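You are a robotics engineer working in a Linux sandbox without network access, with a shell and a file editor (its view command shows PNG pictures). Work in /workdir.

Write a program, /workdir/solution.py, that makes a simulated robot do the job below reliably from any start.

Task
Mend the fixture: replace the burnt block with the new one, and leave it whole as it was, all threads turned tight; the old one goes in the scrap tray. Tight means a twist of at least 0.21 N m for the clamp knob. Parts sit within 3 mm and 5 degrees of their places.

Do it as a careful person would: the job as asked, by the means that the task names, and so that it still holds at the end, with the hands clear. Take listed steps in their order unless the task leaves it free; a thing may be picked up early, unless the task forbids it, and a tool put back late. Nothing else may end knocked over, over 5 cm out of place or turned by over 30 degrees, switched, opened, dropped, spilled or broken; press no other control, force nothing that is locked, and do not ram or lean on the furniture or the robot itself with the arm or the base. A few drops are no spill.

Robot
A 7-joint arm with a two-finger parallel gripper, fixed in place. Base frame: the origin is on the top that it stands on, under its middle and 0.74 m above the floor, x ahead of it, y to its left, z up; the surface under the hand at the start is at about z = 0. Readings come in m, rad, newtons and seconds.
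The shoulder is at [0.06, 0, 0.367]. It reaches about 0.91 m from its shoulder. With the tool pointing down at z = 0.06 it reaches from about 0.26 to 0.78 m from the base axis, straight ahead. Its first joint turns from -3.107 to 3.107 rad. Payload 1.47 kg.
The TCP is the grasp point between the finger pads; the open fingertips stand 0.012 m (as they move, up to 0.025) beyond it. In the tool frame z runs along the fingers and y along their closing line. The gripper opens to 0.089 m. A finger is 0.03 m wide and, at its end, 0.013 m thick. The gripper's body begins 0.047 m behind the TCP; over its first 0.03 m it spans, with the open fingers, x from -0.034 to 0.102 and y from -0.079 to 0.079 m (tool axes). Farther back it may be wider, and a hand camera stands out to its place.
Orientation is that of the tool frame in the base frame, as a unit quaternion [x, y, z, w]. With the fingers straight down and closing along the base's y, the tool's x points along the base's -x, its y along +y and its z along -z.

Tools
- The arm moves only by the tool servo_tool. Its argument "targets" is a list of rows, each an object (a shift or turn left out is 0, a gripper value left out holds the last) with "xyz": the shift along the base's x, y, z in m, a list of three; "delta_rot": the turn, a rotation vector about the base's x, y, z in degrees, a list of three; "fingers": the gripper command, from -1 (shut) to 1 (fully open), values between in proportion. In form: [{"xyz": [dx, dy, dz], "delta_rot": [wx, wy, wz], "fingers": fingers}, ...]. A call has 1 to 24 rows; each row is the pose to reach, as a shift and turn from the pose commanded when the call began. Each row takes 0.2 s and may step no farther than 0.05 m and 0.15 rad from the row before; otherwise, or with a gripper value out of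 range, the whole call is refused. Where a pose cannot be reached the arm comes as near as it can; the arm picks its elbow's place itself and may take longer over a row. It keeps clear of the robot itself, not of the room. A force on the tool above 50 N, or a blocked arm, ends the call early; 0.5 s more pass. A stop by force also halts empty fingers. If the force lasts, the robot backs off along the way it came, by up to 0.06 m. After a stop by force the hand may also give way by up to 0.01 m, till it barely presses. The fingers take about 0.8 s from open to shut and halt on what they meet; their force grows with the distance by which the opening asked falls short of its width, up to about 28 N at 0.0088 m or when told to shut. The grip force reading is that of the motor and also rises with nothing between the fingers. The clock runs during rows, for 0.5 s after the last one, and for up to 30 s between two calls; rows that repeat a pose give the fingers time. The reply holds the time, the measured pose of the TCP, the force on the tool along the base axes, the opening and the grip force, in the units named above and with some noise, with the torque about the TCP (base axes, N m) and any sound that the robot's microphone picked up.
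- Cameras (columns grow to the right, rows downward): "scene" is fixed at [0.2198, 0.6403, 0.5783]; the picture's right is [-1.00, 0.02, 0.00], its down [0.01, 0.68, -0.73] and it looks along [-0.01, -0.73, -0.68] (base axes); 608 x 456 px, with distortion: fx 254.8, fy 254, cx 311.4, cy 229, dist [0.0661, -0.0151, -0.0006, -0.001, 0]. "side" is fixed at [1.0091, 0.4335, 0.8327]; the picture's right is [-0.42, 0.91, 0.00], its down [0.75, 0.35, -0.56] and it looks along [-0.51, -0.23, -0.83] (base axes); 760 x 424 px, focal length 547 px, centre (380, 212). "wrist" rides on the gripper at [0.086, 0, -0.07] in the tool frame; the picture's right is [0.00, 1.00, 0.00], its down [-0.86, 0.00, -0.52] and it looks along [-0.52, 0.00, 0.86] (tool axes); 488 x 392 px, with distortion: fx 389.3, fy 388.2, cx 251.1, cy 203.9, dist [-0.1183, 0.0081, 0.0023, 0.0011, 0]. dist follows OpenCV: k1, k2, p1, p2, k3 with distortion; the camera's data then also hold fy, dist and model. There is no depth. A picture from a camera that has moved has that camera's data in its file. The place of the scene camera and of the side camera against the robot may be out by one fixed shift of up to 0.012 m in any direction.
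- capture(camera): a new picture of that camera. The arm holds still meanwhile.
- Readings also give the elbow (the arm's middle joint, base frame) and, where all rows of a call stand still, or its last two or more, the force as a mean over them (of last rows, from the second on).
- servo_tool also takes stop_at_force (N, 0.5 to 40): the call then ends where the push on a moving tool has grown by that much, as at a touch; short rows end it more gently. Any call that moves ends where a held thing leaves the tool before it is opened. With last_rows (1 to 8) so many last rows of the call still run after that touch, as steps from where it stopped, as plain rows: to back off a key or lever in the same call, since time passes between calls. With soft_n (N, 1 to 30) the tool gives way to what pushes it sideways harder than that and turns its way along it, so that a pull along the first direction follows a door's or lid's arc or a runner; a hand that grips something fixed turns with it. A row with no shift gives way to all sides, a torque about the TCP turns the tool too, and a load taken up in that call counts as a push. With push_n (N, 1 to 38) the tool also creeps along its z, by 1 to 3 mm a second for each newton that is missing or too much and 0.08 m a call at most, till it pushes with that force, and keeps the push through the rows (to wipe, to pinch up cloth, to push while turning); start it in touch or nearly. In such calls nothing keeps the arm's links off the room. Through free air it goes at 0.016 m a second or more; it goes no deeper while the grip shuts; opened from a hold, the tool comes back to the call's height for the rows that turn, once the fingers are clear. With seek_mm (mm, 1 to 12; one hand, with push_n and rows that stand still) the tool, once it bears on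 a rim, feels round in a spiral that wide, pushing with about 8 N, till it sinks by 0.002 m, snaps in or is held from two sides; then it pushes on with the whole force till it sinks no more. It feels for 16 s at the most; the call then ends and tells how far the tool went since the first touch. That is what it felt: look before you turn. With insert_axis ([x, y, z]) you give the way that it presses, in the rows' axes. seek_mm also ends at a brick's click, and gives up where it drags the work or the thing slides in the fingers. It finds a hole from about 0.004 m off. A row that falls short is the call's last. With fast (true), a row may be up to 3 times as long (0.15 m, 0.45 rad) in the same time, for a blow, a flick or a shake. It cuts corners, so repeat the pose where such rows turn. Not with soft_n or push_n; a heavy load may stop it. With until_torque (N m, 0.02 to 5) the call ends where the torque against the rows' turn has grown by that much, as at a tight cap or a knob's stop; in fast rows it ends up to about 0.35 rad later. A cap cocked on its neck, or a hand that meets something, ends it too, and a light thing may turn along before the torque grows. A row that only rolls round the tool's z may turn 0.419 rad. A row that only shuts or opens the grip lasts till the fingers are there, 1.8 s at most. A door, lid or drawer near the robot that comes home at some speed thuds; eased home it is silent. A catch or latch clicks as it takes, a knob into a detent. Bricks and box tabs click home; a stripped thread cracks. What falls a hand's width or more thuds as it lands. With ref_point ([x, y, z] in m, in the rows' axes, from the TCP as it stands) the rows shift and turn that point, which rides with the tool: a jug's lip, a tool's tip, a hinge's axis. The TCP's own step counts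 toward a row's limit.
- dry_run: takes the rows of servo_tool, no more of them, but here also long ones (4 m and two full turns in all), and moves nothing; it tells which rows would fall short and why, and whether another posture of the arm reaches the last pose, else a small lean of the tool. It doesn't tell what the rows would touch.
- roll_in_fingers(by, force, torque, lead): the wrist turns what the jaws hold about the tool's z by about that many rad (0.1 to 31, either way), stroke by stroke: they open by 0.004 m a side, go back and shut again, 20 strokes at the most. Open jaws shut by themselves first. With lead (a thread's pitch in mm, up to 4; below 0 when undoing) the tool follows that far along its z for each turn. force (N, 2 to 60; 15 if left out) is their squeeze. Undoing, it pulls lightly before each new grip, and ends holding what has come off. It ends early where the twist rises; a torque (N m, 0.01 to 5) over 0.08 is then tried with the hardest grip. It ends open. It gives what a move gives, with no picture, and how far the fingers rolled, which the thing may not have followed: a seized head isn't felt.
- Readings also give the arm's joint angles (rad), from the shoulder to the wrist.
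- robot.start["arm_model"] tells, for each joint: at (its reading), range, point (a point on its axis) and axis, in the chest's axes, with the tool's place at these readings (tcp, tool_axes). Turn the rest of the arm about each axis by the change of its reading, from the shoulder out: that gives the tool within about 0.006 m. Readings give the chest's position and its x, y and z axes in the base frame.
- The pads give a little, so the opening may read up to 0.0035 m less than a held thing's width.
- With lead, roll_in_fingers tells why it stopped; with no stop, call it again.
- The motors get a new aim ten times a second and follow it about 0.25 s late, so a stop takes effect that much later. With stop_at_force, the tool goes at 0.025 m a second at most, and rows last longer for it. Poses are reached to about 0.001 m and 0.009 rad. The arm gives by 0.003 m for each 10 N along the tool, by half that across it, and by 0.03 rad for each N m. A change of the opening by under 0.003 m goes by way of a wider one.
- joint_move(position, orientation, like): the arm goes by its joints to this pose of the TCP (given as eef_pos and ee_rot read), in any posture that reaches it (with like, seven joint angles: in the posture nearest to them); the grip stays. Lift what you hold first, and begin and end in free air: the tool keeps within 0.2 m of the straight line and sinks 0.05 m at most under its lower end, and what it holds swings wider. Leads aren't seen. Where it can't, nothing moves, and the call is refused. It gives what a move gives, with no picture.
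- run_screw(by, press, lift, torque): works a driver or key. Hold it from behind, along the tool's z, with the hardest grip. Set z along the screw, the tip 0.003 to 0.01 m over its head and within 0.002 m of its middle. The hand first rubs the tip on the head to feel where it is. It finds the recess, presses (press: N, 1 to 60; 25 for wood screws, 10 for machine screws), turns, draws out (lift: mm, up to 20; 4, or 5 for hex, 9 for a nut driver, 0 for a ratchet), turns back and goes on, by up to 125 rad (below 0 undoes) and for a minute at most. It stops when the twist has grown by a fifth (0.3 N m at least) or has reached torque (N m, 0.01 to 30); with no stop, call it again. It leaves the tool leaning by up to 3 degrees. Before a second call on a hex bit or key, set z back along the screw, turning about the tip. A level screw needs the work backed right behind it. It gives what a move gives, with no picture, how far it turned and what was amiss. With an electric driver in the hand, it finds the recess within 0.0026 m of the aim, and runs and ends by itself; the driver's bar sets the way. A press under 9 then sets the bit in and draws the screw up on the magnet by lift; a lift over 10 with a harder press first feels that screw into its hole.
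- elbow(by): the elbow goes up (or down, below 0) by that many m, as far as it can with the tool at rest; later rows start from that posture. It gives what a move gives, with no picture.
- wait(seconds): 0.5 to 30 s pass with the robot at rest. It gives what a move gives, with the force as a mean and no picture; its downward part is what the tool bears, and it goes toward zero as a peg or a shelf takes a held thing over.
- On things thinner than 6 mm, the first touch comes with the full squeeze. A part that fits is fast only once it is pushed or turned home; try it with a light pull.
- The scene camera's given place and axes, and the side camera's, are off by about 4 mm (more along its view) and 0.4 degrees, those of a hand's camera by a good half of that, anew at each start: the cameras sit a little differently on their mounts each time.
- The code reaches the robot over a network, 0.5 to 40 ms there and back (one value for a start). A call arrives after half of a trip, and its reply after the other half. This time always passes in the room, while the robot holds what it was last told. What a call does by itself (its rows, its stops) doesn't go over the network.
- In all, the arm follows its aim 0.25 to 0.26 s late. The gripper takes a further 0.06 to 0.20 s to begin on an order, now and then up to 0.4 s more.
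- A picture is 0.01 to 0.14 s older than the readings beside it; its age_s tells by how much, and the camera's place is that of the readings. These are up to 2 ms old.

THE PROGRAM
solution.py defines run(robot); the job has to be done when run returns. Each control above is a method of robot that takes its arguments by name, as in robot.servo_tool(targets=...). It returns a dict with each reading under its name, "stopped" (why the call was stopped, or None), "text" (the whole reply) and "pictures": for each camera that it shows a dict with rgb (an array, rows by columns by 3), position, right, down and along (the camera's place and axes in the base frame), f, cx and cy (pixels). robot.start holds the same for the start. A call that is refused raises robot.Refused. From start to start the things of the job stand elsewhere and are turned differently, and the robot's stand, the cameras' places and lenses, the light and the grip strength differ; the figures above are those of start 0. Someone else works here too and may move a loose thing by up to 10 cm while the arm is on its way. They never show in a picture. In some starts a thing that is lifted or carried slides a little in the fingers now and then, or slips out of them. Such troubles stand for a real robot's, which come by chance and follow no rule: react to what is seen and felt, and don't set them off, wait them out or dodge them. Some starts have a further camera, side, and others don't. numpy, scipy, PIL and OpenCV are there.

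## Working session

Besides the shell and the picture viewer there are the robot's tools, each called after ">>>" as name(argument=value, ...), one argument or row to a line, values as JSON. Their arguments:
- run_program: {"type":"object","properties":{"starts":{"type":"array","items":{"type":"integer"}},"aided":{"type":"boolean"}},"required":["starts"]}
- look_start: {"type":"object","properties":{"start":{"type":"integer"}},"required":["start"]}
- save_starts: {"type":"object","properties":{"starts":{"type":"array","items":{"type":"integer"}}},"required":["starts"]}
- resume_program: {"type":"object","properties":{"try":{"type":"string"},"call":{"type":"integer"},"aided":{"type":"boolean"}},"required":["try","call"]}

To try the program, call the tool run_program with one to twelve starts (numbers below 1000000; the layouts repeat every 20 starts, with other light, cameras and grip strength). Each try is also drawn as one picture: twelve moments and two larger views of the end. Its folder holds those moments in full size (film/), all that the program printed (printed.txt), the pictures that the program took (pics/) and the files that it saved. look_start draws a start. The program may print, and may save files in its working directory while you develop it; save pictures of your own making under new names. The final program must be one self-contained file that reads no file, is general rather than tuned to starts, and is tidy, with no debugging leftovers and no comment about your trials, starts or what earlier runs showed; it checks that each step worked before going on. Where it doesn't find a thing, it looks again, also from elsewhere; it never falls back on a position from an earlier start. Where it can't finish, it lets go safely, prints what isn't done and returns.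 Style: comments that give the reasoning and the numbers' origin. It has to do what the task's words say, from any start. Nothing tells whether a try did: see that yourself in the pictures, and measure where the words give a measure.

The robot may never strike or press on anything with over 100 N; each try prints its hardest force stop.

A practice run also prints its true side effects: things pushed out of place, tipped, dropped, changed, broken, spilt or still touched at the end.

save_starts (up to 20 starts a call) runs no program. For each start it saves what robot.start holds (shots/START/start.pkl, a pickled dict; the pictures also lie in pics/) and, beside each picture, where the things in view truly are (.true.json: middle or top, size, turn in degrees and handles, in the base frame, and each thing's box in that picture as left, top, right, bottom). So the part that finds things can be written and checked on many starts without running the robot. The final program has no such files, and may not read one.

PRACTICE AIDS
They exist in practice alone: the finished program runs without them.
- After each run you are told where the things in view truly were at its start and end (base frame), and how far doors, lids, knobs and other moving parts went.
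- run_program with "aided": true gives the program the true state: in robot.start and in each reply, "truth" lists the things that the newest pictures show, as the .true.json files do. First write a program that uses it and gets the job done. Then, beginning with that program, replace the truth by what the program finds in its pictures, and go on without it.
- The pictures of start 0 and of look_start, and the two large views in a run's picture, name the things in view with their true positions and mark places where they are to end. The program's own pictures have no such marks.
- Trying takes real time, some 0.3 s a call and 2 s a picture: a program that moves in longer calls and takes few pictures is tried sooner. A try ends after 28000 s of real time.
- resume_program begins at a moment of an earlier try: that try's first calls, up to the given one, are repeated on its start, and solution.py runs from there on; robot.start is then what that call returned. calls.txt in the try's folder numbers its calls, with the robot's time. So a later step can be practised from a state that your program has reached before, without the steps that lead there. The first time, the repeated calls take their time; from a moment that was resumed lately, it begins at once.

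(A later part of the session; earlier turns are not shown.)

View /workdir/runs/065_start1167/film.png

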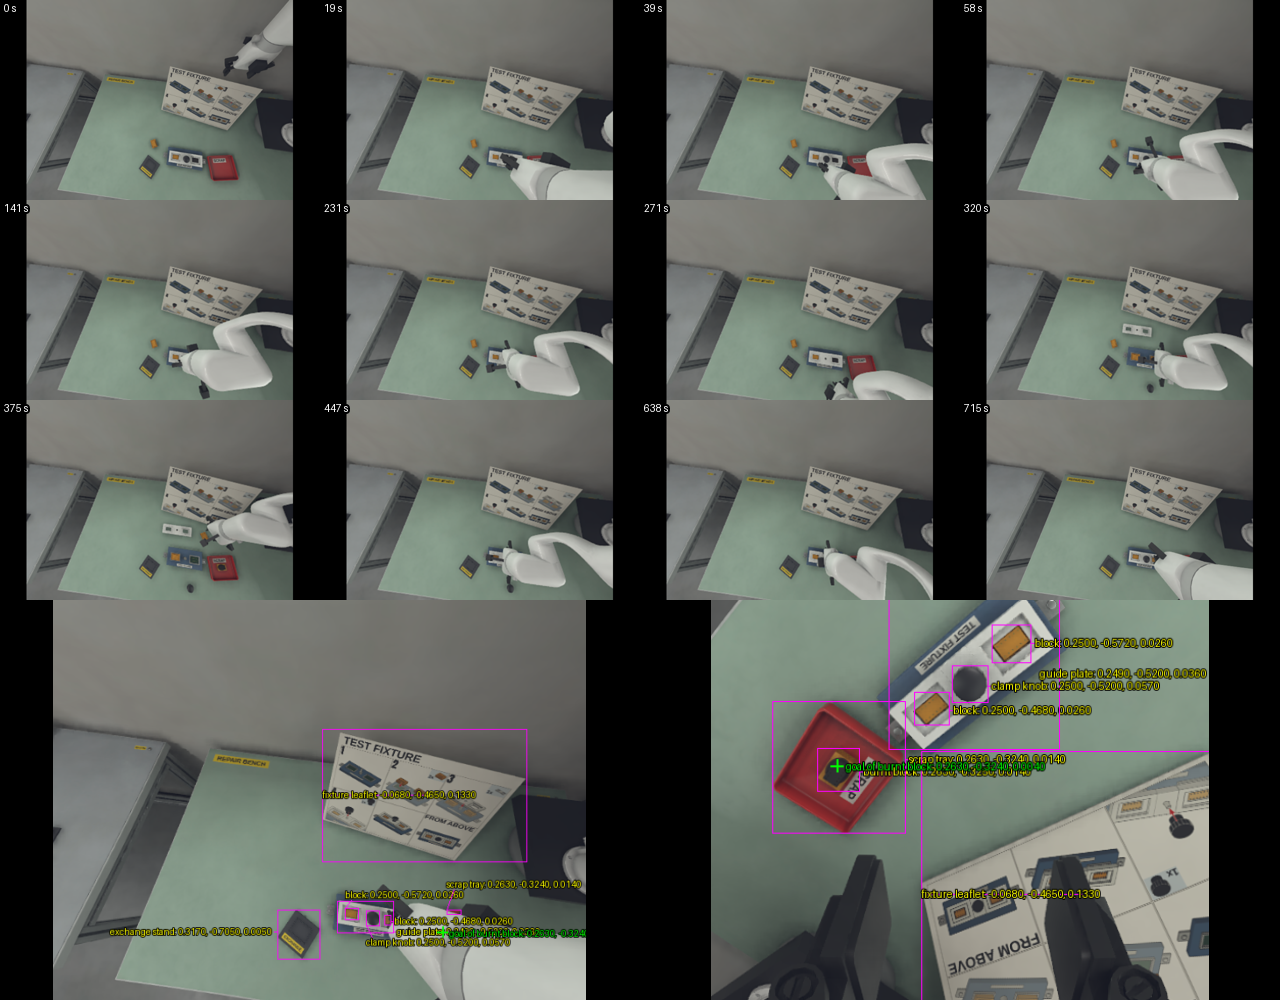

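>>> run_program(
  starts=[2301,2342,2383,2424,2465,2506,2547,2588,2629,2670,2711,2752],
  aided=false,
)

```text
start 2301: the program ran to its end; ended at 687 s after 265 calls; force stops 0; side effects: none; picture: runs/067_start2301/film.png
truly, at the start (base frame, m): block middle [0.25, 0.428, 0.026], turned 90.0 degrees; block middle [0.278, 0.273, 0.013], turned 7.0 degrees; guide plate middle [0.25, 0.48, 0.036], turned 90.0 degrees; clamp knob middle [0.25, 0.48, 0.057], turned 90.0 degrees; burnt block middle [0.25, 0.532, 0.026], turned 90.0 degrees; scrap top [0.24, 0.752, 0.004], turned 103.0 degrees; exchange stand middle [0.339, 0.253, 0.005], turned 90.0 degrees
truly, at the end (base frame, m): block middle [0.25, 0.428, 0.026], turned 90.0 degrees; block middle [0.251, 0.532, 0.026], turned 90.0 degrees; guide plate middle [0.251, 0.479, 0.036], turned 89.0 degrees; clamp knob middle [0.25, 0.48, 0.057], turned -11.0 degrees; burnt block middle [0.242, 0.747, 0.014], turned 105.0 degrees; scrap top [0.24, 0.752, 0.004], turned 103.0 degrees; fixture leaflet middle [-0.019, 0.557, 0.133], turned 99.0 degrees; exchange stand middle [0.339, 0.253, 0.005], turned 90.0 degrees
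done: find the fixture, the new block and the tray
done: take the knob off
done: take the plate off
done: scrap the burnt block
done: fit the new block
done: check the other block
done: put the plate on
done: put the knob on and tighten it
The fixture is mended; the knob took 0.37 N m.

start 2342: the program ran to its end; ended at 679 s after 272 calls; force stops 0; side effects: none; picture: runs/067_start2342/film.png
truly, at the start (base frame, m): block middle [0.572, 0.25, 0.026], turned -180.0 degrees; block middle [0.537, 0.164, 0.01], turned 9.0 degrees; guide plate middle [0.52, 0.25, 0.036], turned -180.0 degrees; clamp knob middle [0.52, 0.25, 0.057], turned -180.0 degrees; burnt block middle [0.468, 0.25, 0.026], turned -180.0 degrees; scrap top [0.297, 0.347, 0.004], turned -159.0 degrees; scrap tray middle [0.297, 0.347, 0.014], turned -159.0 degrees; fixture leaflet middle [0.598, -0.009, 0.133], turned 172.0 degrees
truly, at the end (base frame, m): block middle [0.572, 0.25, 0.026], turned 180.0 degrees; block middle [0.468, 0.25, 0.026], turned 0.0 degrees; guide plate middle [0.519, 0.251, 0.036], turned 180.0 degrees; clamp knob middle [0.52, 0.25, 0.057], turned 91.0 degrees; burnt block middle [0.295, 0.347, 0.014], turned -159.0 degrees; scrap top [0.297, 0.347, 0.004], turned -159.0 degrees; fixture leaflet middle [0.598, -0.009, 0.133], turned 172.0 degrees; exchange stand middle [0.732, 0.196, 0.005], turned 147.0 degrees; scrap tray middle [0.297, 0.347, 0.014], turned -159.0 degrees
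done: find the fixture, the new block and the tray
done: take the knob off
done: take the plate off
done: scrap the burnt block
done: fit the new block
done: check the other block
done: put the plate on
done: put the knob on and tighten it
The fixture is mended; the knob took 0.37 N m.

start 2383: the program ran to its end; ended at 633 s after 238 calls; force stops 0; side effects: none; picture: runs/067_start2383/film.png
truly, at the start (base frame, m): block middle [0.2, 0.378, 0.026], turned 90.0 degrees; block middle [0.316, 0.388, 0.01], turned -76.0 degrees; guide plate middle [0.2, 0.43, 0.036], turned 90.0 degrees; clamp knob middle [0.2, 0.43, 0.057], turned 90.0 degrees; burnt block middle [0.2, 0.482, 0.026], turned 90.0 degrees; scrap top [0.21, 0.735, 0.004], turned 89.0 degrees; exchange stand middle [0.146, 0.219, 0.005], turned 81.0 degrees
truly, at the end (base frame, m): block middle [0.2, 0.378, 0.026], turned 90.0 degrees; block middle [0.2, 0.482, 0.026], turned -90.0 degrees; guide plate middle [0.201, 0.43, 0.036], turned 90.0 degrees; clamp knob middle [0.2, 0.43, 0.057], turned 7.0 degrees; burnt block middle [0.211, 0.735, 0.014], turned 87.0 degrees; scrap top [0.21, 0.735, 0.004], turned 89.0 degrees; exchange stand middle [0.146, 0.219, 0.005], turned 81.0 degrees; fixture leaflet middle [-0.144, 0.486, 0.133], turned 93.0 degrees
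done: find the fixture, the new block and the tray
done: take the knob off
done: take the plate off
done: scrap the burnt block
done: fit the new block
done: check the other block
done: put the plate on
done: put the knob on and tighten it
The fixture is mended; the knob took 0.38 N m.

start 2424: the program ran to its end; ended at 675 s after 247 calls; force stops 0; side effects: none; picture: runs/067_start2424/film.png
truly, at the start (base frame, m): block middle [0.25, 0.428, 0.026], turned 90.0 degrees; block middle [0.277, 0.143, 0.01], turned -31.0 degrees; guide plate middle [0.25, 0.48, 0.036], turned 90.0 degrees; clamp knob middle [0.25, 0.48, 0.057], turned 90.0 degrees; burnt block middle [0.25, 0.532, 0.026], turned 90.0 degrees; scrap top [0.245, 0.716, 0.004], turned 82.0 degrees; fixture leaflet middle [-0.05, 0.426, 0.133], turned 108.0 degrees; exchange stand middle [0.176, 0.301, 0.005], turned 110.0 degrees
truly, at the end (base frame, m): block middle [0.25, 0.428, 0.026], turned 90.0 degrees; block middle [0.251, 0.532, 0.026], turned 90.0 degrees; guide plate middle [0.25, 0.479, 0.036], turned 89.0 degrees; clamp knob middle [0.25, 0.48, 0.057], turned -12.0 degrees; burnt block middle [0.245, 0.711, 0.014], turned 82.0 degrees; scrap top [0.245, 0.716, 0.004], turned 82.0 degrees; fixture leaflet middle [-0.05, 0.426, 0.133], turned 108.0 degrees; exchange stand middle [0.176, 0.301, 0.005], turned 110.0 degrees; scrap tray middle [0.245, 0.716, 0.014], turned 82.0 degrees
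done: find the fixture, the new block and the tray
done: take the knob off
done: take the plate off
done: scrap the burnt block
done: fit the new block
done: check the other block
done: put the plate on
done: put the knob on and tighten it
The fixture is mended; the knob took 0.37 N m.

start 2465: the program ran to its end; ended at 650 s after 236 calls; force stops 0; side effects: none; picture: runs/067_start2465/film.png
truly, at the start (base frame, m): block middle [0.2, -0.522, 0.026], turned 90.0 degrees; block middle [0.215, -0.662, 0.01], turned -8.0 degrees; guide plate middle [0.2, -0.47, 0.036], turned 90.0 degrees; clamp knob middle [0.2, -0.47, 0.057], turned 90.0 degrees; burnt block middle [0.2, -0.418, 0.026], turned 90.0 degrees; scrap top [0.1, -0.209, 0.004], turned 55.0 degrees; fixture leaflet middle [-0.04, -0.586, 0.133], turned 87.0 degrees
truly, at the end (base frame, m): block middle [0.2, -0.522, 0.026], turned 90.0 degrees; block middle [0.2, -0.418, 0.026], turned 90.0 degrees; guide plate middle [0.2, -0.469, 0.036], turned 89.0 degrees; clamp knob middle [0.2, -0.47, 0.057], turned -2.0 degrees; burnt block middle [0.1, -0.209, 0.014], turned 56.0 degrees; scrap top [0.1, -0.209, 0.004], turned 55.0 degrees; fixture leaflet middle [-0.04, -0.586, 0.133], turned 87.0 degrees
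done: find the fixture, the new block and the tray
done: take the knob off
done: take the plate off
done: scrap the burnt block
done: fit the new block
done: check the other block
done: put the plate on
done: put the knob on and tighten it
The fixture is mended; the knob took 0.38 N m.

start 2506: the program ran to its end; ended at 770 s after 311 calls; force stops 0; side effects: none; picture: runs/067_start2506/film.png
truly, at the start (base frame, m): block middle [0.522, 0.2, 0.026], turned -180.0 degrees; block middle [0.74, -0.007, 0.01], turned -166.0 degrees; guide plate middle [0.47, 0.2, 0.036], turned -180.0 degrees; clamp knob middle [0.47, 0.2, 0.057], turned -180.0 degrees; burnt block middle [0.418, 0.2, 0.026], turned -180.0 degrees; scrap top [0.279, 0.227, 0.004], turned -177.0 degrees; fixture leaflet middle [0.442, -0.022, 0.133], turned 176.0 degrees; scrap tray middle [0.279, 0.227, 0.014], turned -177.0 degrees; exchange stand middle [0.732, 0.228, 0.005], turned 176.0 degrees
truly, at the end (base frame, m): block middle [0.522, 0.2, 0.026], turned 180.0 degrees; block middle [0.418, 0.2, 0.026], turned 180.0 degrees; guide plate middle [0.471, 0.2, 0.036], turned 179.0 degrees; clamp knob middle [0.47, 0.2, 0.057], turned 109.0 degrees; burnt block middle [0.28, 0.229, 0.014], turned -177.0 degrees; scrap top [0.279, 0.227, 0.004], turned -177.0 degrees; fixture leaflet middle [0.442, -0.022, 0.133], turned 176.0 degrees; scrap tray middle [0.279, 0.227, 0.014], turned -177.0 degrees
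done: find the fixture, the new block and the tray
done: take the knob off
done: take the plate off
done: scrap the burnt block
done: fit the new block
done: check the other block
the guide plate has slipped out of the fingers; trying again
done: put the plate on
the knob is no longer as it was; trying again
done: put the knob on and tighten it
The fixture is mended; the knob took 0.36 N m.

start 2547: the program ran to its end; ended at 774 s after 327 calls; force stops 0; side effects: none; picture: runs/067_start2547/film.png
truly, at the start (base frame, m): block middle [0.25, -0.572, 0.026], turned 90.0 degrees; block middle [0.2, -0.7, 0.01], turned 27.0 degrees; guide plate middle [0.25, -0.52, 0.036], turned 90.0 degrees; clamp knob middle [0.25, -0.52, 0.057], turned 90.0 degrees; burnt block middle [0.25, -0.468, 0.026], turned 90.0 degrees; scrap top [0.262, -0.324, 0.004], turned 101.0 degrees; scrap tray middle [0.262, -0.324, 0.014], turned 101.0 degrees; fixture leaflet middle [-0.068, -0.465, 0.133], turned 80.0 degrees
truly, at the end (base frame, m): block middle [0.249, -0.572, 0.026], turned 90.0 degrees; block middle [0.25, -0.468, 0.026], turned 90.0 degrees; guide plate middle [0.249, -0.519, 0.036], turned 89.0 degrees; clamp knob middle [0.25, -0.52, 0.057], turned -2.0 degrees; burnt block middle [0.262, -0.323, 0.014], turned 101.0 degrees; scrap top [0.262, -0.324, 0.004], turned 101.0 degrees; scrap tray middle [0.262, -0.324, 0.014], turned 101.0 degrees; exchange stand middle [0.317, -0.705, 0.005], turned 63.0 degrees; fixture leaflet middle [-0.068, -0.465, 0.133], turned 80.0 degrees
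done: find the fixture, the new block and the tray
done: take the knob off
done: take the plate off
done: scrap the burnt block
the new block has slipped out of the fingers; trying again
done: fit the new block
done: check the other block
the guide plate has slipped out of the fingers; trying again
the guide plate has slipped out of the fingers; trying again
done: put the plate on
done: put the knob on and tighten it
The fixture is mended; the knob took 0.37 N m.

start 2588: the program ran to its end; ended at 741 s after 285 calls; force stops 0; side effects: none; picture: runs/067_start2588/film.png
truly, at the start (base frame, m): block middle [0.428, -0.25, 0.026], turned 0.0 degrees; block middle [0.239, -0.3, 0.014], turned 94.0 degrees; guide plate middle [0.48, -0.25, 0.036], turned 0.0 degrees; clamp knob middle [0.48, -0.25, 0.057], turned 0.0 degrees; burnt block middle [0.532, -0.25, 0.026], turned 0.0 degrees; scrap top [0.708, -0.207, 0.004], turned 16.0 degrees; exchange stand middle [0.29, -0.313, 0.005], turned 8.0 degrees
truly, at the end (base frame, m): block middle [0.428, -0.25, 0.026], turned 0.0 degrees; block middle [0.532, -0.25, 0.026], turned 180.0 degrees; guide plate middle [0.48, -0.249, 0.036], turned 0.0 degrees; clamp knob middle [0.48, -0.25, 0.057], turned -97.0 degrees; burnt block middle [0.708, -0.209, 0.014], turned 17.0 degrees; scrap top [0.708, -0.207, 0.004], turned 16.0 degrees; exchange stand middle [0.29, -0.313, 0.005], turned 8.0 degrees; scrap tray middle [0.708, -0.207, 0.014], turned 16.0 degrees; fixture leaflet middle [0.608, 0.074, 0.133], turned -11.0 degrees
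done: find the fixture, the new block and the tray
done: take the knob off
done: take the plate off
done: scrap the burnt block
done: fit the new block
done: check the other block
done: put the plate on
done: put the knob on and tighten it
The fixture is mended; the knob took 0.38 N m.

start 2629: the program ran to its end; ended at 655 s after 227 calls; force stops 0; side effects: none; picture: runs/067_start2629/film.png
truly, at the start (base frame, m): block middle [0.2, 0.378, 0.026], turned 90.0 degrees; block middle [0.336, 0.221, 0.01], turned 113.0 degrees; guide plate middle [0.2, 0.43, 0.036], turned 90.0 degrees; clamp knob middle [0.2, 0.43, 0.057], turned 90.0 degrees; burnt block middle [0.2, 0.482, 0.026], turned 90.0 degrees; scrap top [0.232, 0.679, 0.004], turned 120.0 degrees; fixture leaflet middle [-0.034, 0.546, 0.133], turned 96.0 degrees; exchange stand middle [0.069, 0.196, 0.005], turned 66.0 degrees
truly, at the end (base frame, m): block middle [0.2, 0.378, 0.026], turned 90.0 degrees; block middle [0.201, 0.482, 0.026], turned -90.0 degrees; guide plate middle [0.2, 0.431, 0.036], turned 89.0 degrees; clamp knob middle [0.2, 0.43, 0.057], turned 4.0 degrees; burnt block middle [0.232, 0.679, 0.014], turned 119.0 degrees; scrap top [0.232, 0.679, 0.004], turned 120.0 degrees; fixture leaflet middle [-0.034, 0.546, 0.133], turned 96.0 degrees; scrap tray middle [0.232, 0.679, 0.014], turned 120.0 degrees
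done: find the fixture, the new block and the tray
done: take the knob off
done: take the plate off
done: scrap the burnt block
done: fit the new block
done: check the other block
done: put the plate on
done: put the knob on and tighten it
The fixture is mended; the knob took 0.37 N m.

start 2670: the program ran to its end; ended at 676 s after 255 calls; force stops 0; side effects: none; picture: runs/067_start2670/film.png
truly, at the start (base frame, m): block middle [0.409, 0.197, 0.026], turned 45.0 degrees; block middle [0.282, 0.056, 0.01], turned -119.0 degrees; guide plate middle [0.445, 0.233, 0.036], turned 45.0 degrees; clamp knob middle [0.445, 0.233, 0.057], turned 45.0 degrees; burnt block middle [0.482, 0.27, 0.026], turned 45.0 degrees; scrap top [0.67, 0.339, 0.004], turned 72.0 degrees
truly, at the end (base frame, m): block middle [0.409, 0.197, 0.026], turned 45.0 degrees; block middle [0.483, 0.27, 0.026], turned -135.0 degrees; guide plate middle [0.446, 0.233, 0.036], turned 44.0 degrees; clamp knob middle [0.445, 0.233, 0.057], turned -42.0 degrees; burnt block middle [0.671, 0.339, 0.014], turned 73.0 degrees; scrap top [0.67, 0.339, 0.004], turned 72.0 degrees; fixture leaflet middle [0.351, 0.521, 0.133], turned 63.0 degrees; scrap tray middle [0.67, 0.339, 0.014], turned 72.0 degrees
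done: find the fixture, the new block and the tray
done: take the knob off
done: take the plate off
done: scrap the burnt block
done: fit the new block
done: check the other block
done: put the plate on
done: put the knob on and tighten it
The fixture is mended; the knob took 0.38 N m.

start 2711: the program ran to its end; ended at 791 s after 296 calls; force stops 0; side effects: none; picture: runs/067_start2711/film.png
truly, at the start (base frame, m): block middle [0.472, 0.25, 0.026], turned -180.0 degrees; block middle [0.667, 0.131, 0.01], turned 39.0 degrees; guide plate middle [0.42, 0.25, 0.036], turned -180.0 degrees; clamp knob middle [0.42, 0.25, 0.057], turned -180.0 degrees; burnt block middle [0.368, 0.25, 0.026], turned -180.0 degrees; scrap top [0.16, 0.29, 0.004], turned 160.0 degrees; fixture leaflet middle [0.449, -0.062, 0.133], turned -171.0 degrees; exchange stand middle [0.585, 0.132, 0.005], turned -177.0 degrees
truly, at the end (base frame, m): block middle [0.472, 0.25, 0.026], turned -180.0 degrees; block middle [0.368, 0.25, 0.026], turned 0.0 degrees; guide plate middle [0.42, 0.25, 0.036], turned -180.0 degrees; clamp knob middle [-0.134, 0.34, 0.015], turned 115.0 degrees; burnt block middle [0.16, 0.294, 0.014], turned -111.0 degrees; scrap top [0.16, 0.29, 0.004], turned 160.0 degrees; scrap tray middle [0.16, 0.29, 0.014], turned 160.0 degrees
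done: find the fixture, the new block and the tray
done: take the knob off
done: take the plate off
done: scrap the burnt block
done: fit the new block
done: check the other block
done: put the plate on
the knob is no longer as it was; trying again
the hand did not get to [-0.048  0.332  0.062]: no way there is clear; trying again
the hand did not get to [-0.06   0.338  0.064]: no way there is clear; trying again
the hand did not get to [-0.057  0.33   0.064]: no way there is clear; trying again
the hand did not get to [-0.061  0.338  0.064]: no way there is clear; trying again
the hand did not get to [-0.061  0.349  0.062]: no way there is clear; trying again
the hand did not get to [0.039 0.332 0.44 ]: no way there is clear; trying again
the hand did not get to [0.057 0.26  0.425]: no way there is clear; trying again
the hand did not get to [0.012 0.34  0.45 ]: no way there is clear; trying again
the hand did not get to [0.087 0.248 0.408]: stopped in row 9: the arm was blocked (forearm on something outside); the commanded pose is now the measured one; trying again
the hand did not get to [0.003 0.278 0.332]: stopped in row 3: the arm was blocked (forearm on something outside); the commanded pose is now the measured one; trying again
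Stopped: the knob is nowhere to be seen. Not done: put the knob on and tighten it.

start 2752: the program ran to its end; ended at 634 s after 235 calls; force stops 0; side effects: none; picture: runs/067_start2752/film.png
truly, at the start (base frame, m): block middle [0.409, 0.126, 0.026], turned 45.0 degrees; block middle [0.384, 0.238, 0.01], turned -157.0 degrees; guide plate middle [0.445, 0.163, 0.036], turned 45.0 degrees; clamp knob middle [0.445, 0.163, 0.057], turned 45.0 degrees; burnt block middle [0.482, 0.199, 0.026], turned 45.0 degrees; scrap top [0.652, 0.392, 0.004], turned 47.0 degrees; fixture leaflet middle [0.325, 0.441, 0.133], turned 48.0 degrees; scrap tray middle [0.652, 0.392, 0.014], turned 47.0 degrees
truly, at the end (base frame, m): block middle [0.409, 0.126, 0.026], turned 45.0 degrees; block middle [0.483, 0.199, 0.026], turned -135.0 degrees; guide plate middle [0.446, 0.163, 0.036], turned 44.0 degrees; clamp knob middle [0.445, 0.163, 0.057], turned -41.0 degrees; burnt block middle [0.651, 0.389, 0.014], turned 45.0 degrees; scrap top [0.652, 0.392, 0.004], turned 47.0 degrees; fixture leaflet middle [0.325, 0.441, 0.133], turned 48.0 degrees; exchange stand middle [0.227, 0.135, 0.005], turned 47.0 degrees
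done: find the fixture, the new block and the tray
done: take the knob off
done: take the plate off
done: scrap the burnt block
the new block has slipped out of the fingers; trying again
done: fit the new block
done: check the other block
done: put the plate on
done: put the knob on and tighten it
The fixture is mended; the knob took 0.36 N m.
```

View /workdir/runs/067_start2711/film.png

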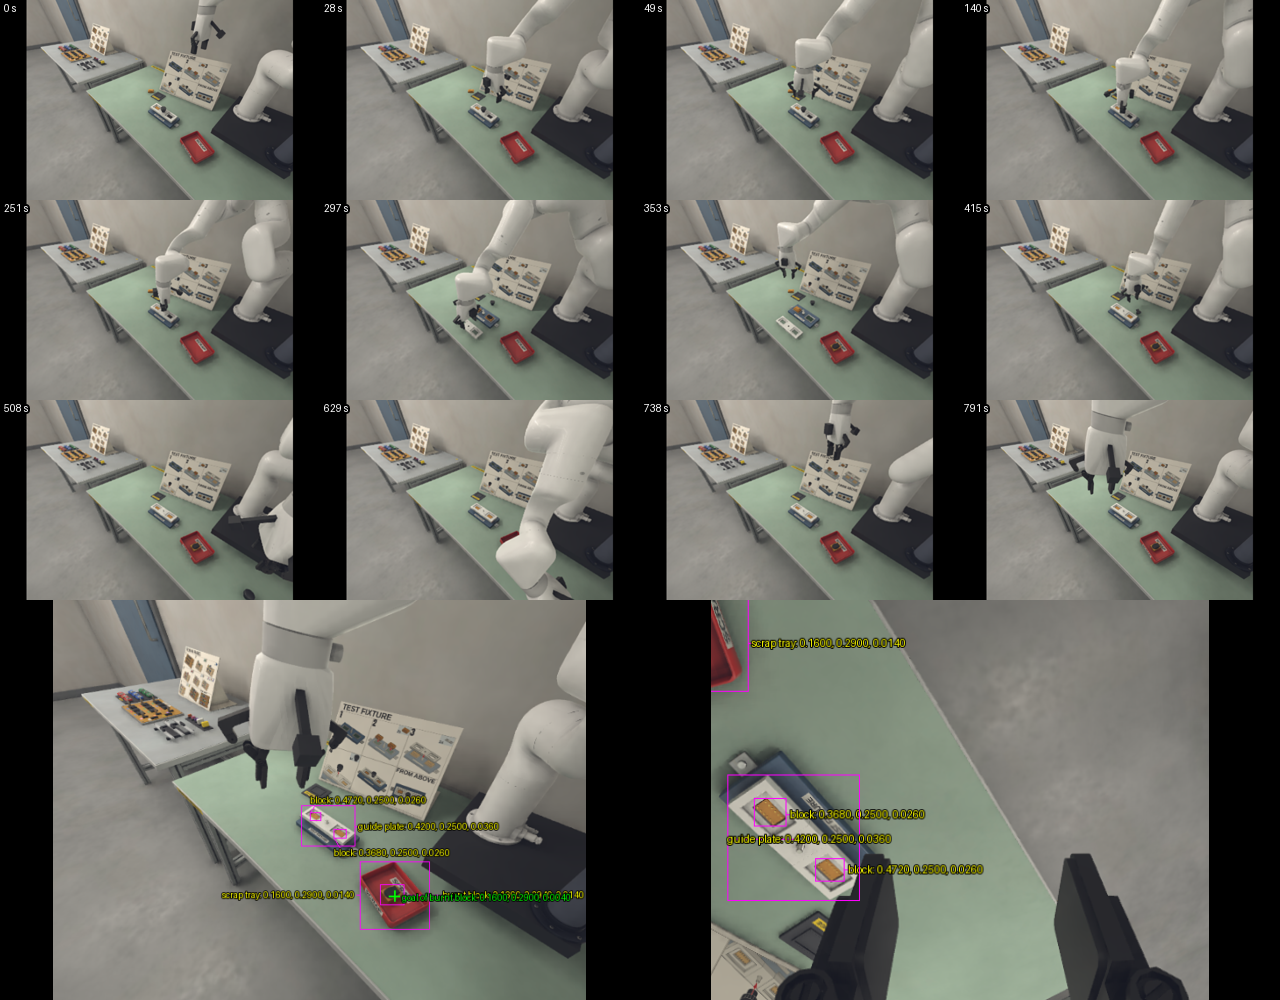

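```bash
cd /workdir; cp -r dev dev_bak_10; cp solution.py /tmp/solution_final_067.py; ls runs/067_start2711 runs/067_start2711/film; ls runs/067_start2711/pics | tail -30; head -c 600 runs/067_start2711/calls.txt; echo; wc runs/067_start2711/calls.txt; cat dev/tail.py
```

```text
runs/067_start2711:
calls.txt
film
film.png
pics
printed.txt
solution.py

runs/067_start2711/film:
00_0s.png
01_28s.png
02_49s.png
03_140s.png
04_251s.png
05_297s.png
06_353s.png
07_415s.png
08_508s.png
09_629s.png
10_738s.png
11_791s.png
294_wrist.json
294_wrist.png
297_wrist.json
297_wrist.png
301_wrist.json
301_wrist.png
302_scene.json
302_scene.png
303_side.json
303_side.png
306_wrist.json
306_wrist.png
308_wrist.json
308_wrist.png
310_wrist.json
310_wrist.png
312_wrist.json
312_wrist.png
314_wrist.json
314_wrist.png
317_wrist.json
317_wrist.png
318_scene.json
318_scene.png
319_side.json
319_side.png
322_wrist.json
322_wrist.png
326_wrist.json
326_wrist.png
1 1.0 s servo_tool
2 1.7 s servo_tool
3 2.7 s elbow
4 7.6 s servo_tool
5 7.7 s capture
6 11.7 s servo_tool
7 11.8 s capture
8 15.8 s servo_tool
9 15.9 s capture
10 20.0 s servo_tool
11 20.0 s capture
12 28.0 s servo_tool
13 28.1 s capture
14 32.1 s servo_tool
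15 32.2 s capture
16 36.3 s servo_tool
17 37.3 s elbow
18 37.3 s capture
19 41.4 s servo_tool
20 41.4 s capture
21 48.7 s servo_tool
22 48.7 s capture
23 50.3 s servo_tool
24 54.5 s servo_tool
25 56.2 s servo_tool
26 57.0 s servo_tool
27 123.4 s roll_in_fingers
28 124.3 s servo_tool
29 126.5 s servo_tool
30 131.6 s servo_tool
31 132.8 s e
 296 1184 6357 runs/067_start2711/calls.txt


# ---- development logging
import time as _time
_ROBOT = {}
import builtins as _b, sys as _sys
_LOG = open('log.txt', 'w')
def print(*a, **k):
    _b.print(*a, file=_LOG, flush=True)
    if _sys._getframe(1).f_lineno < _TAIL and not str(a[0]).startswith('done') and 'slipped' not in str(a[0]): _b.print(f"#{_ROBOT.get('n')}", *a)
_TAIL = _sys._getframe().f_lineno
def _fmt(T): return 'None' if T is None else f'{np.round(T[:3,3]*1000,1).tolist()} yaw {heading(T)/DEG:.1f} tilt {tilt(T)/DEG:.1f}'
_NAMES = {'knob': 'clamp knob', 'guide plate': 'guide plate', 'burnt block': 'burnt block', 'new block': 'block', 'sound block': 'block', 'scrap tray': 'scrap tray', 'leaflet': 'fixture leaflet'}
def _err(thing, T):
    c = apply(T, thing.shape.middle)
    L = [t for t in _ROBOT.get('truth', []) if t['name'] == _NAMES[thing.name]]
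    if not L: return ''
    t = min(L, key=lambda t: norm(np.array(t['centre']) - c))
    return f" ERR {np.round((c-t['centre'])*1000,1).tolist()} dyaw {wrapped(heading(T)-t['yaw']*DEG,np.pi)/DEG:.1f} truetilt {t['tilt']}"
def _wrap(cls, name, after=None, before=None):
    f = getattr(cls, name)
    def g(self, *a, **k):
        if before: before(self, *a, **k)
        r = f(self, *a, **k)
        if after: after(self, r, *a, **k)
        return r
    setattr(cls, name, g)
def _picture(self, camera):
    r = self.robot.capture(camera=camera); _ROBOT['n'] = _ROBOT.get('n', 0) + 1
    _ROBOT['truth'] = r.get('truth', []); return r['pictures'][camera]
Arm.picture = _picture
def _do(self, r, control, **k):
    _ROBOT['n'] = _ROBOT.get('n', 0) + 1; p = self.reply
    t = k.get('targets', [])
    if r or control != 'servo_tool' or 'push_n' in k or 'reach' in p['text'] or 'sound' in p['text'] or 'hear' in p['text'] or (len(t) == 1 and 'fingers' in t[0]):
        extra = ' | '.join(l for l in p['text'].split('\n') if not l.startswith(('eef', 'ee_rot', 'joint', 'elbow', 'chest', 'clock', 'stops so')))
        if control != 'wait': print(f"   #{_ROBOT['n']} t={p['clock']} {control}", {a: b for a, b in k.items() if a != 'targets'}, p['eef_pos'], f'j7 {self.twist:.2f}', extra[:330])
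_wrap(Arm, 'do', _do)
_wrap(Arm, 'raise_elbow', before=lambda s: print(f"   #{_ROBOT['n']} at", s.reply['eef_pos'], s.reply['joint angles'], 'lack', round(elbow_above(wrist_centre(s.tool))[2] - s.reply['elbow'][2], 3)))
_wrap(Arm, 'settle', lambda s, r, goal, about=(0,0,0), **k: print(f"   #{_ROBOT['n']} settled", np.round((apply(s.tool,about)-apply(goal,about))*1000,1), np.round(turn_between(goal,s.tool)/DEG,1)))
_wrap(Bench, 'recognise', lambda s, r, thing, *a: print(f" #{_ROBOT['n']} recognise{len(a[0])} {thing.name} {r[0]:.2f} {_fmt(r[1])}{_err(thing, r[1])}"))
_wrap(Bench, 'survey', lambda s, r: print(' survey: frame', _fmt(s.frame), _err(s.plate, s.plate.pose), 'corr', np.round(s.arm.correction[:3,3]*1000,1), np.round(turn_between(np.eye(4), s.arm.correction)/DEG,2), '\n  leaflet', _fmt(s.leaflet.pose), '\n  tray', _fmt(s.tray.pose), '\n  new', _fmt(s.new.pose), 'pocket', s.pocket))
_wrap(Hands, 'measure_grip', lambda s, r, v: print(f" #{_ROBOT['n']} grip {s.held.name} {r} {np.round(s.arm.grip[:3,3]*1000,1)} pitch {np.arctan2(s.arm.grip[0,2],-s.arm.grip[2,2])/DEG:.1f}{_err(s.held, s.arm.tool @ s.arm.grip)}"))
_wrap(Hands, 'close_on', before=lambda s, thing, tool, width: print(f" #{_ROBOT['n']} close_on {thing.name} {_fmt(thing.pose)}{_err(thing, thing.pose)} lean {np.round(lean_and_twist(tool)[0]/DEG)} twist {lean_and_twist(tool)[1]:.2f} w {width:.3f}"))
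_wrap(Bench, 'lose', before=lambda s: _b.print(f"#{_ROBOT['n']} {'inj' if _ROBOT.get('inj') == _ROBOT['n'] else 'LOST'} {s.held.name} z {(s.arm.tool @ s.arm.grip)[2, 3]:.3f}"))
_wrap(Hands, 'let_go', before=lambda s: print(f" #{_ROBOT['n']} let_go {s.held.name} {_fmt(s.arm.tool @ s.arm.grip)}"))
_likeness = likeness
def likeness(shape, views, T):
    r = _likeness(shape, views, T)
    if _ROBOT.get('k', 0) != _ROBOT['n']:
        _ROBOT['k'] = _ROBOT['n']; print(f"      like {r:.2f} edges {agreement(shape, views, T):.2f} colour {min(colour_share(shape, v, T) for v in views):.2f}")
    return r
_INJECT = 0.0
_follow = Arm.follow
def _drop(self, path, **options):
    job = _ROBOT['job']; rng = _ROBOT['rng']
    long = len(path) > 3 and job.held and (not options or options.get('stop_at_force') == 15)
    key = long and (job.held.name, job.burnt.pose is not None and norm(job.burnt.pose[:2, 3] - job.frame[:2, 3]) < .1)
    if long and key not in _ROBOT.setdefault('keys', set()) and rng.random() < _INJECT * (0.3 if options else 2):
        _ROBOT['keys'].add(key)
        _ROBOT['drops'] = _ROBOT.get('drops', 0) + 1
        k = int(rng.integers(len(path) // 2, len(path)) if options else rng.integers(1, min(len(path), 7))); leg = (path + [path[-1]] * 3)[:k + 3]
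        start = self.before = self.tool; f = float(min(2 * (self.opening + 0.012) / FULL_OPENING - 1, 1))
        rows = [dict({'xyz': (T[:3, 3] - start[:3, 3]).tolist(), 'delta_rot': (turn_between(start, T) / DEG).tolist()}, **({'fingers': f} if j >= k else {})) for j, T in enumerate(leg)]
        self.do('servo_tool', targets=rows[:24]); self.follow([raised(self.tool, 0.02)]); self.before = start; self.set_opening(0)
        _ROBOT['inj'] = _ROBOT['n']
        return 'the held thing left the tool'
    return _follow(self, path, **options)
Arm.follow = _drop
def _init(self, r, robot):
    _ROBOT['job'] = self; _ROBOT['rng'] = np.random.default_rng(int(robot.start['pictures']['wrist']['rgb'].sum()))
_wrap(Bench, '__init__', _init)
_run = run
def run(robot):
    t = _time.process_time()
    try: _run(robot)
    finally: _b.print('cpu', round(_time.process_time() - t), 'calls', _ROBOT.get('n'))
_TEST = None
if _TEST == 'flip':
    _lift = Hands.lift
    def _flip(self, j5):
        arm = self.arm; self.rise()
        self.travel(tool_pose(self.over_bench(0.45), 1.0))
        j = arm.joints
        arm.swing(tool_pose(arm.tool[:3, 3], 1.0, (0.15 * np.sign(j5), 0, 0)), [*j[:4], j5, -1.2, j[6] - np.pi])
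        print('  flipped', arm.joints)
    def _lift2(self):
        _lift(self)
        if self.held is self.burnt and not _ROBOT.get('f1'):
            _ROBOT['f1'] = 1; _flip(self, 2.95); self.arm.joints[4] = 2.95; raise Trouble('test flip held')
    Hands.lift = _lift2
    _survey = Bench.survey
    def _survey2(self):
        _survey(self); _flip(self, -2.8)
    Bench.survey = _survey2
if _TEST in ('flip', 'upend'):
    _wrong = wrong_face
    def wrong_face(shape, views, T):
        if _ROBOT.get('lie') and shape is PLATE and abs(T[2, 2]) > 0.7:
            return _wrong(shape, views, T @ shape.upended)
        return _wrong(shape, views, T)
    _put = Job.put_in_seat
    def _put2(self, thing, seat, stages):
        if thing is self.plate:
            _ROBOT['lie'] = True; thing.pose = thing.pose @ PLATE.upended; creases = PLATE.creases
            PLATE.creases = [apply(PLATE.upended, c) for c in creases]
            self.bring(thing, lambda T: tilt(T) < 10 * DEG, self.park)
            _ROBOT['lie'] = False; PLATE.creases = creases; thing.pose = thing.pose @ PLATE.upended; print('  lie ends')
        _put(self, thing, seat, stages)
    Job.put_in_seat = _put2
if _TEST == 'bridge':
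    _choose = Hands.choose_grip
    def _choose2(self, thing, seats):
        if thing is self.plate and _ROBOT.get('b', 0) < 3:
            _ROBOT['b'] = _ROBOT.get('b', 0) + 1
            if _ROBOT['b'] == 2:
                options = [o for o in makeshift_grips(PLATE, thing.pose) if o[1] == BRIDGE * MM]
                return min(options, key=lambda o: self.effort(o[0], o[1] + 2 * PLAY))[:2] if print('  bridge efforts', [self.effort(o[0], o[1] + 2 * PLAY) for o in options]) is None else None
        return _choose(self, thing, seats)
    Hands.choose_grip = _choose2
if _TEST == 'near':
    _pocket = Job.put_in_pocket
    def _pocket2(self, block, x):
        if block is self.new:
            for far, ang in ((0.19, 0.1), (0.172, -0.15)):
                xy = np.array([0.06 + far * np.cos(ang), far * np.sin(ang)]); yaw = _ROBOT['rng'].uniform(0, 6.28)
                try:
                    self.bring(block, lambda T: norm(T[:2, 3] - xy) < 0.012, lambda: self.set_down([(xy, yaw + k * np.pi / 2, -l * DEG, l / 10) for k in range(4) for l in (12, 18)]) , ())
                    _b.print('placed', far)
                except Stuck: _b.print('not placed', far)
                if self.held: self.park()
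        _pocket(self, block, x)
    Job.put_in_pocket = _pocket2
    _steps = Job.steps
    Job.steps = lambda self: _steps(self)[:5]
if _TEST == 'axial':
    def _topple(self):
        global setting_down
        knob = self.knob; _choose = Hands.choose_grip; _down = setting_down
        def pitch(T): g = inv(T) @ knob.pose; return np.arctan2(g[0, 2], -g[2, 2])
        def only(keep):
            def choose(self, thing, seats):
                o = [o for o in makeshift_grips(KNOB, thing.pose) if keep(o)]
                o = min(o, key=lambda o: o[2] + self.grip_effort(*o[:2])); print('  forced', o[1:], self.grip_effort(*o[:2])); return o[:2]
            return choose
        Hands.choose_grip = only(lambda o: abs(pitch(o[0]) - 55 * DEG) < 2 * DEG and o[1] > .031)
        self.pick(knob, self.locate(knob), ())
        setting_down = lambda shape, grip, s=0: (pointing_down((0, 0, 0), 0) @ pose(turn=(0, -35 * DEG, 0)), 0)
        self.park(); setting_down = _down
        Hands.choose_grip = only(lambda o: o[1] < .031)
        self.pick(knob, self.locate(knob), ())
        Hands.choose_grip = _choose
    _steps = Job.steps
    Job.steps = lambda self: _steps(self)[:2] + [('topple', lambda: _topple(self))] + _steps(self)[-1:]
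_wrap(Hands, 'push_clear', lambda s, r, thing: _b.print(f"#{_ROBOT['n']} dragged {thing.name} to {_fmt(thing.pose)}"), lambda s, thing: print(f" #{_ROBOT['n']} drag {thing.name} from {_fmt(thing.pose)}"))
if _TEST == 'drag':
    _choose = Hands.choose_grip
    def _choose3(self, thing, seats):
        if thing.pose[2, 3] < 0.01 and thing.name not in _ROBOT.setdefault('dr', set()):
            _ROBOT['dr'].add(thing.name); return None
        return _choose(self, thing, seats)
    Hands.choose_grip = _choose3
if _TEST == 'edge':
    def _edge(self):
        global setting_down
        plate = self.plate; _choose = Hands.choose_grip; _down = setting_down
        def only(keep):
            def choose(self, thing, seats):
                o = [o for o in makeshift_grips(PLATE, thing.pose) if keep(o)]
                o = min(o, key=lambda o: o[2] + self.grip_effort(*o[:2])); print('  forced', o[1:], self.grip_effort(*o[:2])); return o[:2]
            return choose
        def lean(o): return np.arcsin(o[0][2, 0])
        for w in (0.054, 0.012):
            views = self.locate(plate)
            Hands.choose_grip = only(lambda o: abs(abs(lean(o)) - 55 * DEG) < 2 * DEG and abs(o[1] - w) < .001)
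            self.pick(plate, views, ())
            setting_down = lambda shape, grip, s=0: (pointing_down((0, 0, 0), 0) @ pose(turn=(0, -35 * DEG, 0)), 1)
            self.park(); setting_down = _down
        Hands.choose_grip = _choose
    _steps = Job.steps
    Job.steps = lambda self: _steps(self)[:3] + [('edge', lambda: _edge(self))] + _steps(self)[-2:-1]
Job.torque = 0
if _TEST == 'aside':
    _choose = Hands.choose_grip; _pushes = Hands.pushes
    def _choose4(self, thing, seats):
        if thing is self.new and not _ROBOT.get('pushed'):
            _ROBOT['pushed'] = True; return None
        return _choose(self, thing, seats)
    Hands.choose_grip = _choose4
    def _pushes4(self, thing):
        _effort = self.effort
        self.effort = lambda T, *a, **k: _effort(T, *a, **k) + 3 * (abs(lean_and_twist(T)[0][0]) < 10 * DEG)
        out = list(_pushes(self, thing)); del self.effort
        print('  pushes', sorted({tuple(np.round(lean_and_twist(p[0])[0] / DEG)) for p in out}))
        return out
    Hands.pushes = _pushes4
```

```bash
cd /workdir; sed -n '150,296p' runs/067_start2711/calls.txt | awk '{printf "%s:%s:%s  ", $1,$2,substr($4,1,5)}'; echo; ls runs/067_start2711/pics | grep png | tr '\n' ' '; cat dev/tl.py
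```

```text
150:411.9:captu  151:413.4:servo  152:414.6:servo  153:414.6:captu  154:416.4:servo  155:416.4:captu  156:421.8:servo  157:421.8:captu  158:426.6:servo  159:432.0:servo  160:433.1:servo  161:434.0:elbow  162:434.0:captu  163:436.8:servo  164:437.6:servo  165:438.7:servo  166:440.1:servo  167:475.6:servo  168:478.4:servo  169:478.4:captu  170:479.4:servo  171:480.9:servo  172:482.1:servo  173:484.4:servo  174:487.7:servo  175:496.9:servo  176:498.8:servo  177:499.9:elbow  178:499.9:captu  179:507.9:servo  180:510.6:servo  181:511.9:servo  182:513.2:servo  183:513.2:captu  184:520.6:servo  185:522.9:servo  186:524.2:servo  187:525.5:servo  188:526.5:elbow  189:526.6:captu  190:534.6:servo  191:536.6:servo  192:537.9:servo  193:539.2:servo  194:539.3:captu  195:547.4:servo  196:550.2:servo  197:551.5:servo  198:552.8:servo  199:553.6:elbow  200:553.7:captu  201:561.2:servo  202:563.3:servo  203:564.6:servo  204:565.9:servo  205:566.0:captu  206:573.7:servo  207:575.4:servo  208:584.4:servo  209:596.5:servo  210:596.5:captu  211:599.0:servo  212:599.7:servo  213:600.8:servo  214:602.2:servo  215:614.8:servo  216:615.9:servo  217:615.9:captu  218:616.9:servo  219:618.5:servo  220:620.0:servo  221:622.4:servo  222:623.9:servo  223:625.8:servo  224:628.9:servo  225:632.0:servo  226:649.7:servo  227:653.0:servo  228:656.1:servo  229:657.4:servo  230:659.3:servo  231:660.0:servo  232:662.9:servo  233:664.1:elbow  234:664.1:captu  235:669.9:servo  236:669.9:captu  237:671.0:servo  238:673.1:servo  239:678.5:servo  240:683.7:servo  241:683.7:captu  242:687.8:servo  243:688.6:elbow  244:688.6:captu  245:692.8:servo  246:692.8:captu  247:696.9:servo  248:696.9:captu  249:697.1:captu  250:697.2:captu  251:703.1:servo  252:703.1:captu  253:708.0:servo  254:708.9:elbow  255:708.9:captu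  256:715.0:servo  257:716.0:elbow  258:716.0:captu  259:721.9:servo  260:723.0:servo  261:724.2:elbow  262:724.2:captu  263:728.3:servo  264:728.4:captu  265:732.5:servo  266:733.6:elbow  267:733.6:captu  268:737.8:servo  269:739.0:elbow  270:739.0:captu  271:739.2:captu  272:739.3:captu  273:745.7:servo  274:746.4:servo  275:746.5:captu  276:752.2:servo  277:752.2:captu  278:757.6:servo  279:757.7:captu  280:761.8:servo  281:761.8:captu  282:765.9:servo  283:766.0:captu  284:770.1:servo  285:771.2:elbow  286:771.2:captu  287:771.4:captu  288:771.5:captu  289:778.1:servo  290:779.5:servo  291:779.5:captu  292:782.6:servo  293:787.0:servo  294:788.1:elbow  295:788.2:captu  296:790.8:servo  
000_scene.png 000_side.png 000_wrist.png 006_wrist.png 008_wrist.png 011_wrist.png 013_wrist.png 016_wrist.png 018_wrist.png 022_wrist.png 025_wrist.png 028_wrist.png 041_wrist.png 055_wrist.png 069_wrist.png 077_wrist.png 079_wrist.png 084_wrist.png 089_wrist.png 096_wrist.png 098_wrist.png 100_wrist.png 103_wrist.png 116_wrist.png 123_wrist.png 125_wrist.png 127_wrist.png 131_wrist.png 135_wrist.png 141_wrist.png 147_wrist.png 149_wrist.png 151_wrist.png 154_wrist.png 161_wrist.png 169_wrist.png 171_wrist.png 175_wrist.png 177_wrist.png 179_wrist.png 184_wrist.png 193_wrist.png 202_wrist.png 208_wrist.png 214_wrist.png 220_wrist.png 226_wrist.png 232_wrist.png 238_wrist.png 245_wrist.png 264_wrist.png 266_wrist.png 271_wrist.png 274_wrist.png 276_wrist.png 278_wrist.png 279_scene.png 280_side.png 282_wrist.png 285_wrist.png 288_wrist.png 292_wrist.png 294_wrist.png 297_wrist.png 301_wrist.png 302_scene.png 303_side.png 306_wrist.png 308_wrist.png 310_wrist.png 312_wrist.png 314_wrist.png 317_wrist.png 318_scene.png 319_side.png 322_wrist.png 326_wrist.png from prog import *
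import pickle,time,v as _v
from PIL import Image
def tool_of(r):
    T=np.eye(4); T[:3,:3]=Rotation.from_quat(r['ee_rot']).as_matrix(); T[:3,3]=r['eef_pos']; return T
s0=pickle.load(open('../shots/0/start.pkl','rb'))
mount=inv(tool_of(s0))@camera_pose(s0['pictures']['wrist'])
def W(run,n,w=.089,c=np.eye(4)): return View(_v.load(f'../runs/{run:03d}_start0/pics/{n:03d}_wrist.png'),mount,c,w)
def P(n,w,c): return View(pickle.load(open(f'../runs/005_start0/{n}.pkl','rb'))['pictures']['wrist'],mount,c,w)
def draw(view,items,scale=1.0,crop=None):
    im=cv2.resize(view.rgb.clip(0,255).astype(np.uint8),None,fx=scale,fy=scale,interpolation=cv2.INTER_CUBIC)
    for shape,T in items:
        p,*_=shape.edges(view,T)
        for u in view.pixels(apply(T,p)): cv2.circle(im,tuple(int(a) for a in np.round((u+.5)*scale-.5)),int(scale>1.2),(255,0,0),-1)
    if crop:
        c=((view.pixels(apply(T,shape.middle))+.5)*scale).astype(int); im=np.array(Image.fromarray(im).crop((c[0]-crop,c[1]-crop,c[0]+crop,c[1]+crop)))
    return im
def sheet(ims,cols,out='/tmp/a.png'):
    h=max(i.shape[0] for i in ims);w=max(i.shape[1] for i in ims); A=np.zeros((h*((len(ims)+cols-1)//cols),w*cols,3),np.uint8)
    for k,i in enumerate(ims): A[k//cols*h:k//cols*h+i.shape[0],k%cols*w:k%cols*w+i.shape[1]]=i
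    Image.fromarray(A).save(out)
def fmt(T): return f'{np.round(T[:3,3]*1000,1)} yaw {heading(T)/DEG:.1f} tilt {tilt(T)/DEG:.1f}'
def calib(V,F):
    def model(x):
        for v in V: v.pose=v.given@pose(x[6:9],x[9:])
        return nudged(F,x)
    T=fit_edges(FIXTURE,V,model,LYING_FLAT+(3*MM,)*3+(.5*DEG,)*3,reaches=(10,7,5,3,2,2))
    return T,inv(V[0].given)@V[0].pose
import re,json,glob,os
def corr_of(run):
    m=re.search(r'corr \[(.*?)\] \[(.*?)\]',open(f'../runs/{run}/log.txt' if os.path.exists(f'../runs/{run}/log.txt') else f'../runs/{run}/printed.txt').read()); f=lambda s:np.array([float(a) for a in s.split()])
    return pose(f(m[1])*MM,f(m[2])*DEG)
def R(run,n,w=.06): return View(_v.load(f'../runs/{run}/pics/{n:03d}_wrist.png'),mount,corr_of(run),w)
def drawm(view,shape,T,scale=3,crop=220):
    im=cv2.resize(view.rgb.clip(0,255).astype(np.uint8),None,fx=scale,fy=scale,interpolation=cv2.INTER_CUBIC)
    p,*_=shape.edges(view,T); q,uv,_,_=edge_matches(shape,view,T,3)
    good=q[norm(view.pixels(apply(T,q))-uv,axis=1)<1.2] if len(q) else q
    for pts,c in((p,(255,0,0)),(good,(0,255,255))):
        for u in view.pixels(apply(T,pts)): cv2.circle(im,tuple(int(a) for a in np.round((u+.5)*scale-.5)),1,c,-1)
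    c=((view.pixels(apply(T,shape.middle))+.5)*scale).astype(int); return np.array(Image.fromarray(im).crop((c[0]-crop,c[1]-crop,c[0]+crop,c[1]+crop)))
def picfile(run,n):
    caps=[int(l.split()[0]) for l in open(f'../runs/{run}/calls.txt') if 'capture' in l]
    fs=[f for f in sorted(glob.glob(f'../runs/{run}/pics/*.png'),key=lambda f:int(os.path.basename(f).split('_')[0])) if not os.path.basename(f).startswith('000')]
    return fs[caps.index(n)]
def R(run,n,w=.06): return View(_v.load(picfile(run,n)),mount,corr_of(run),w)
```

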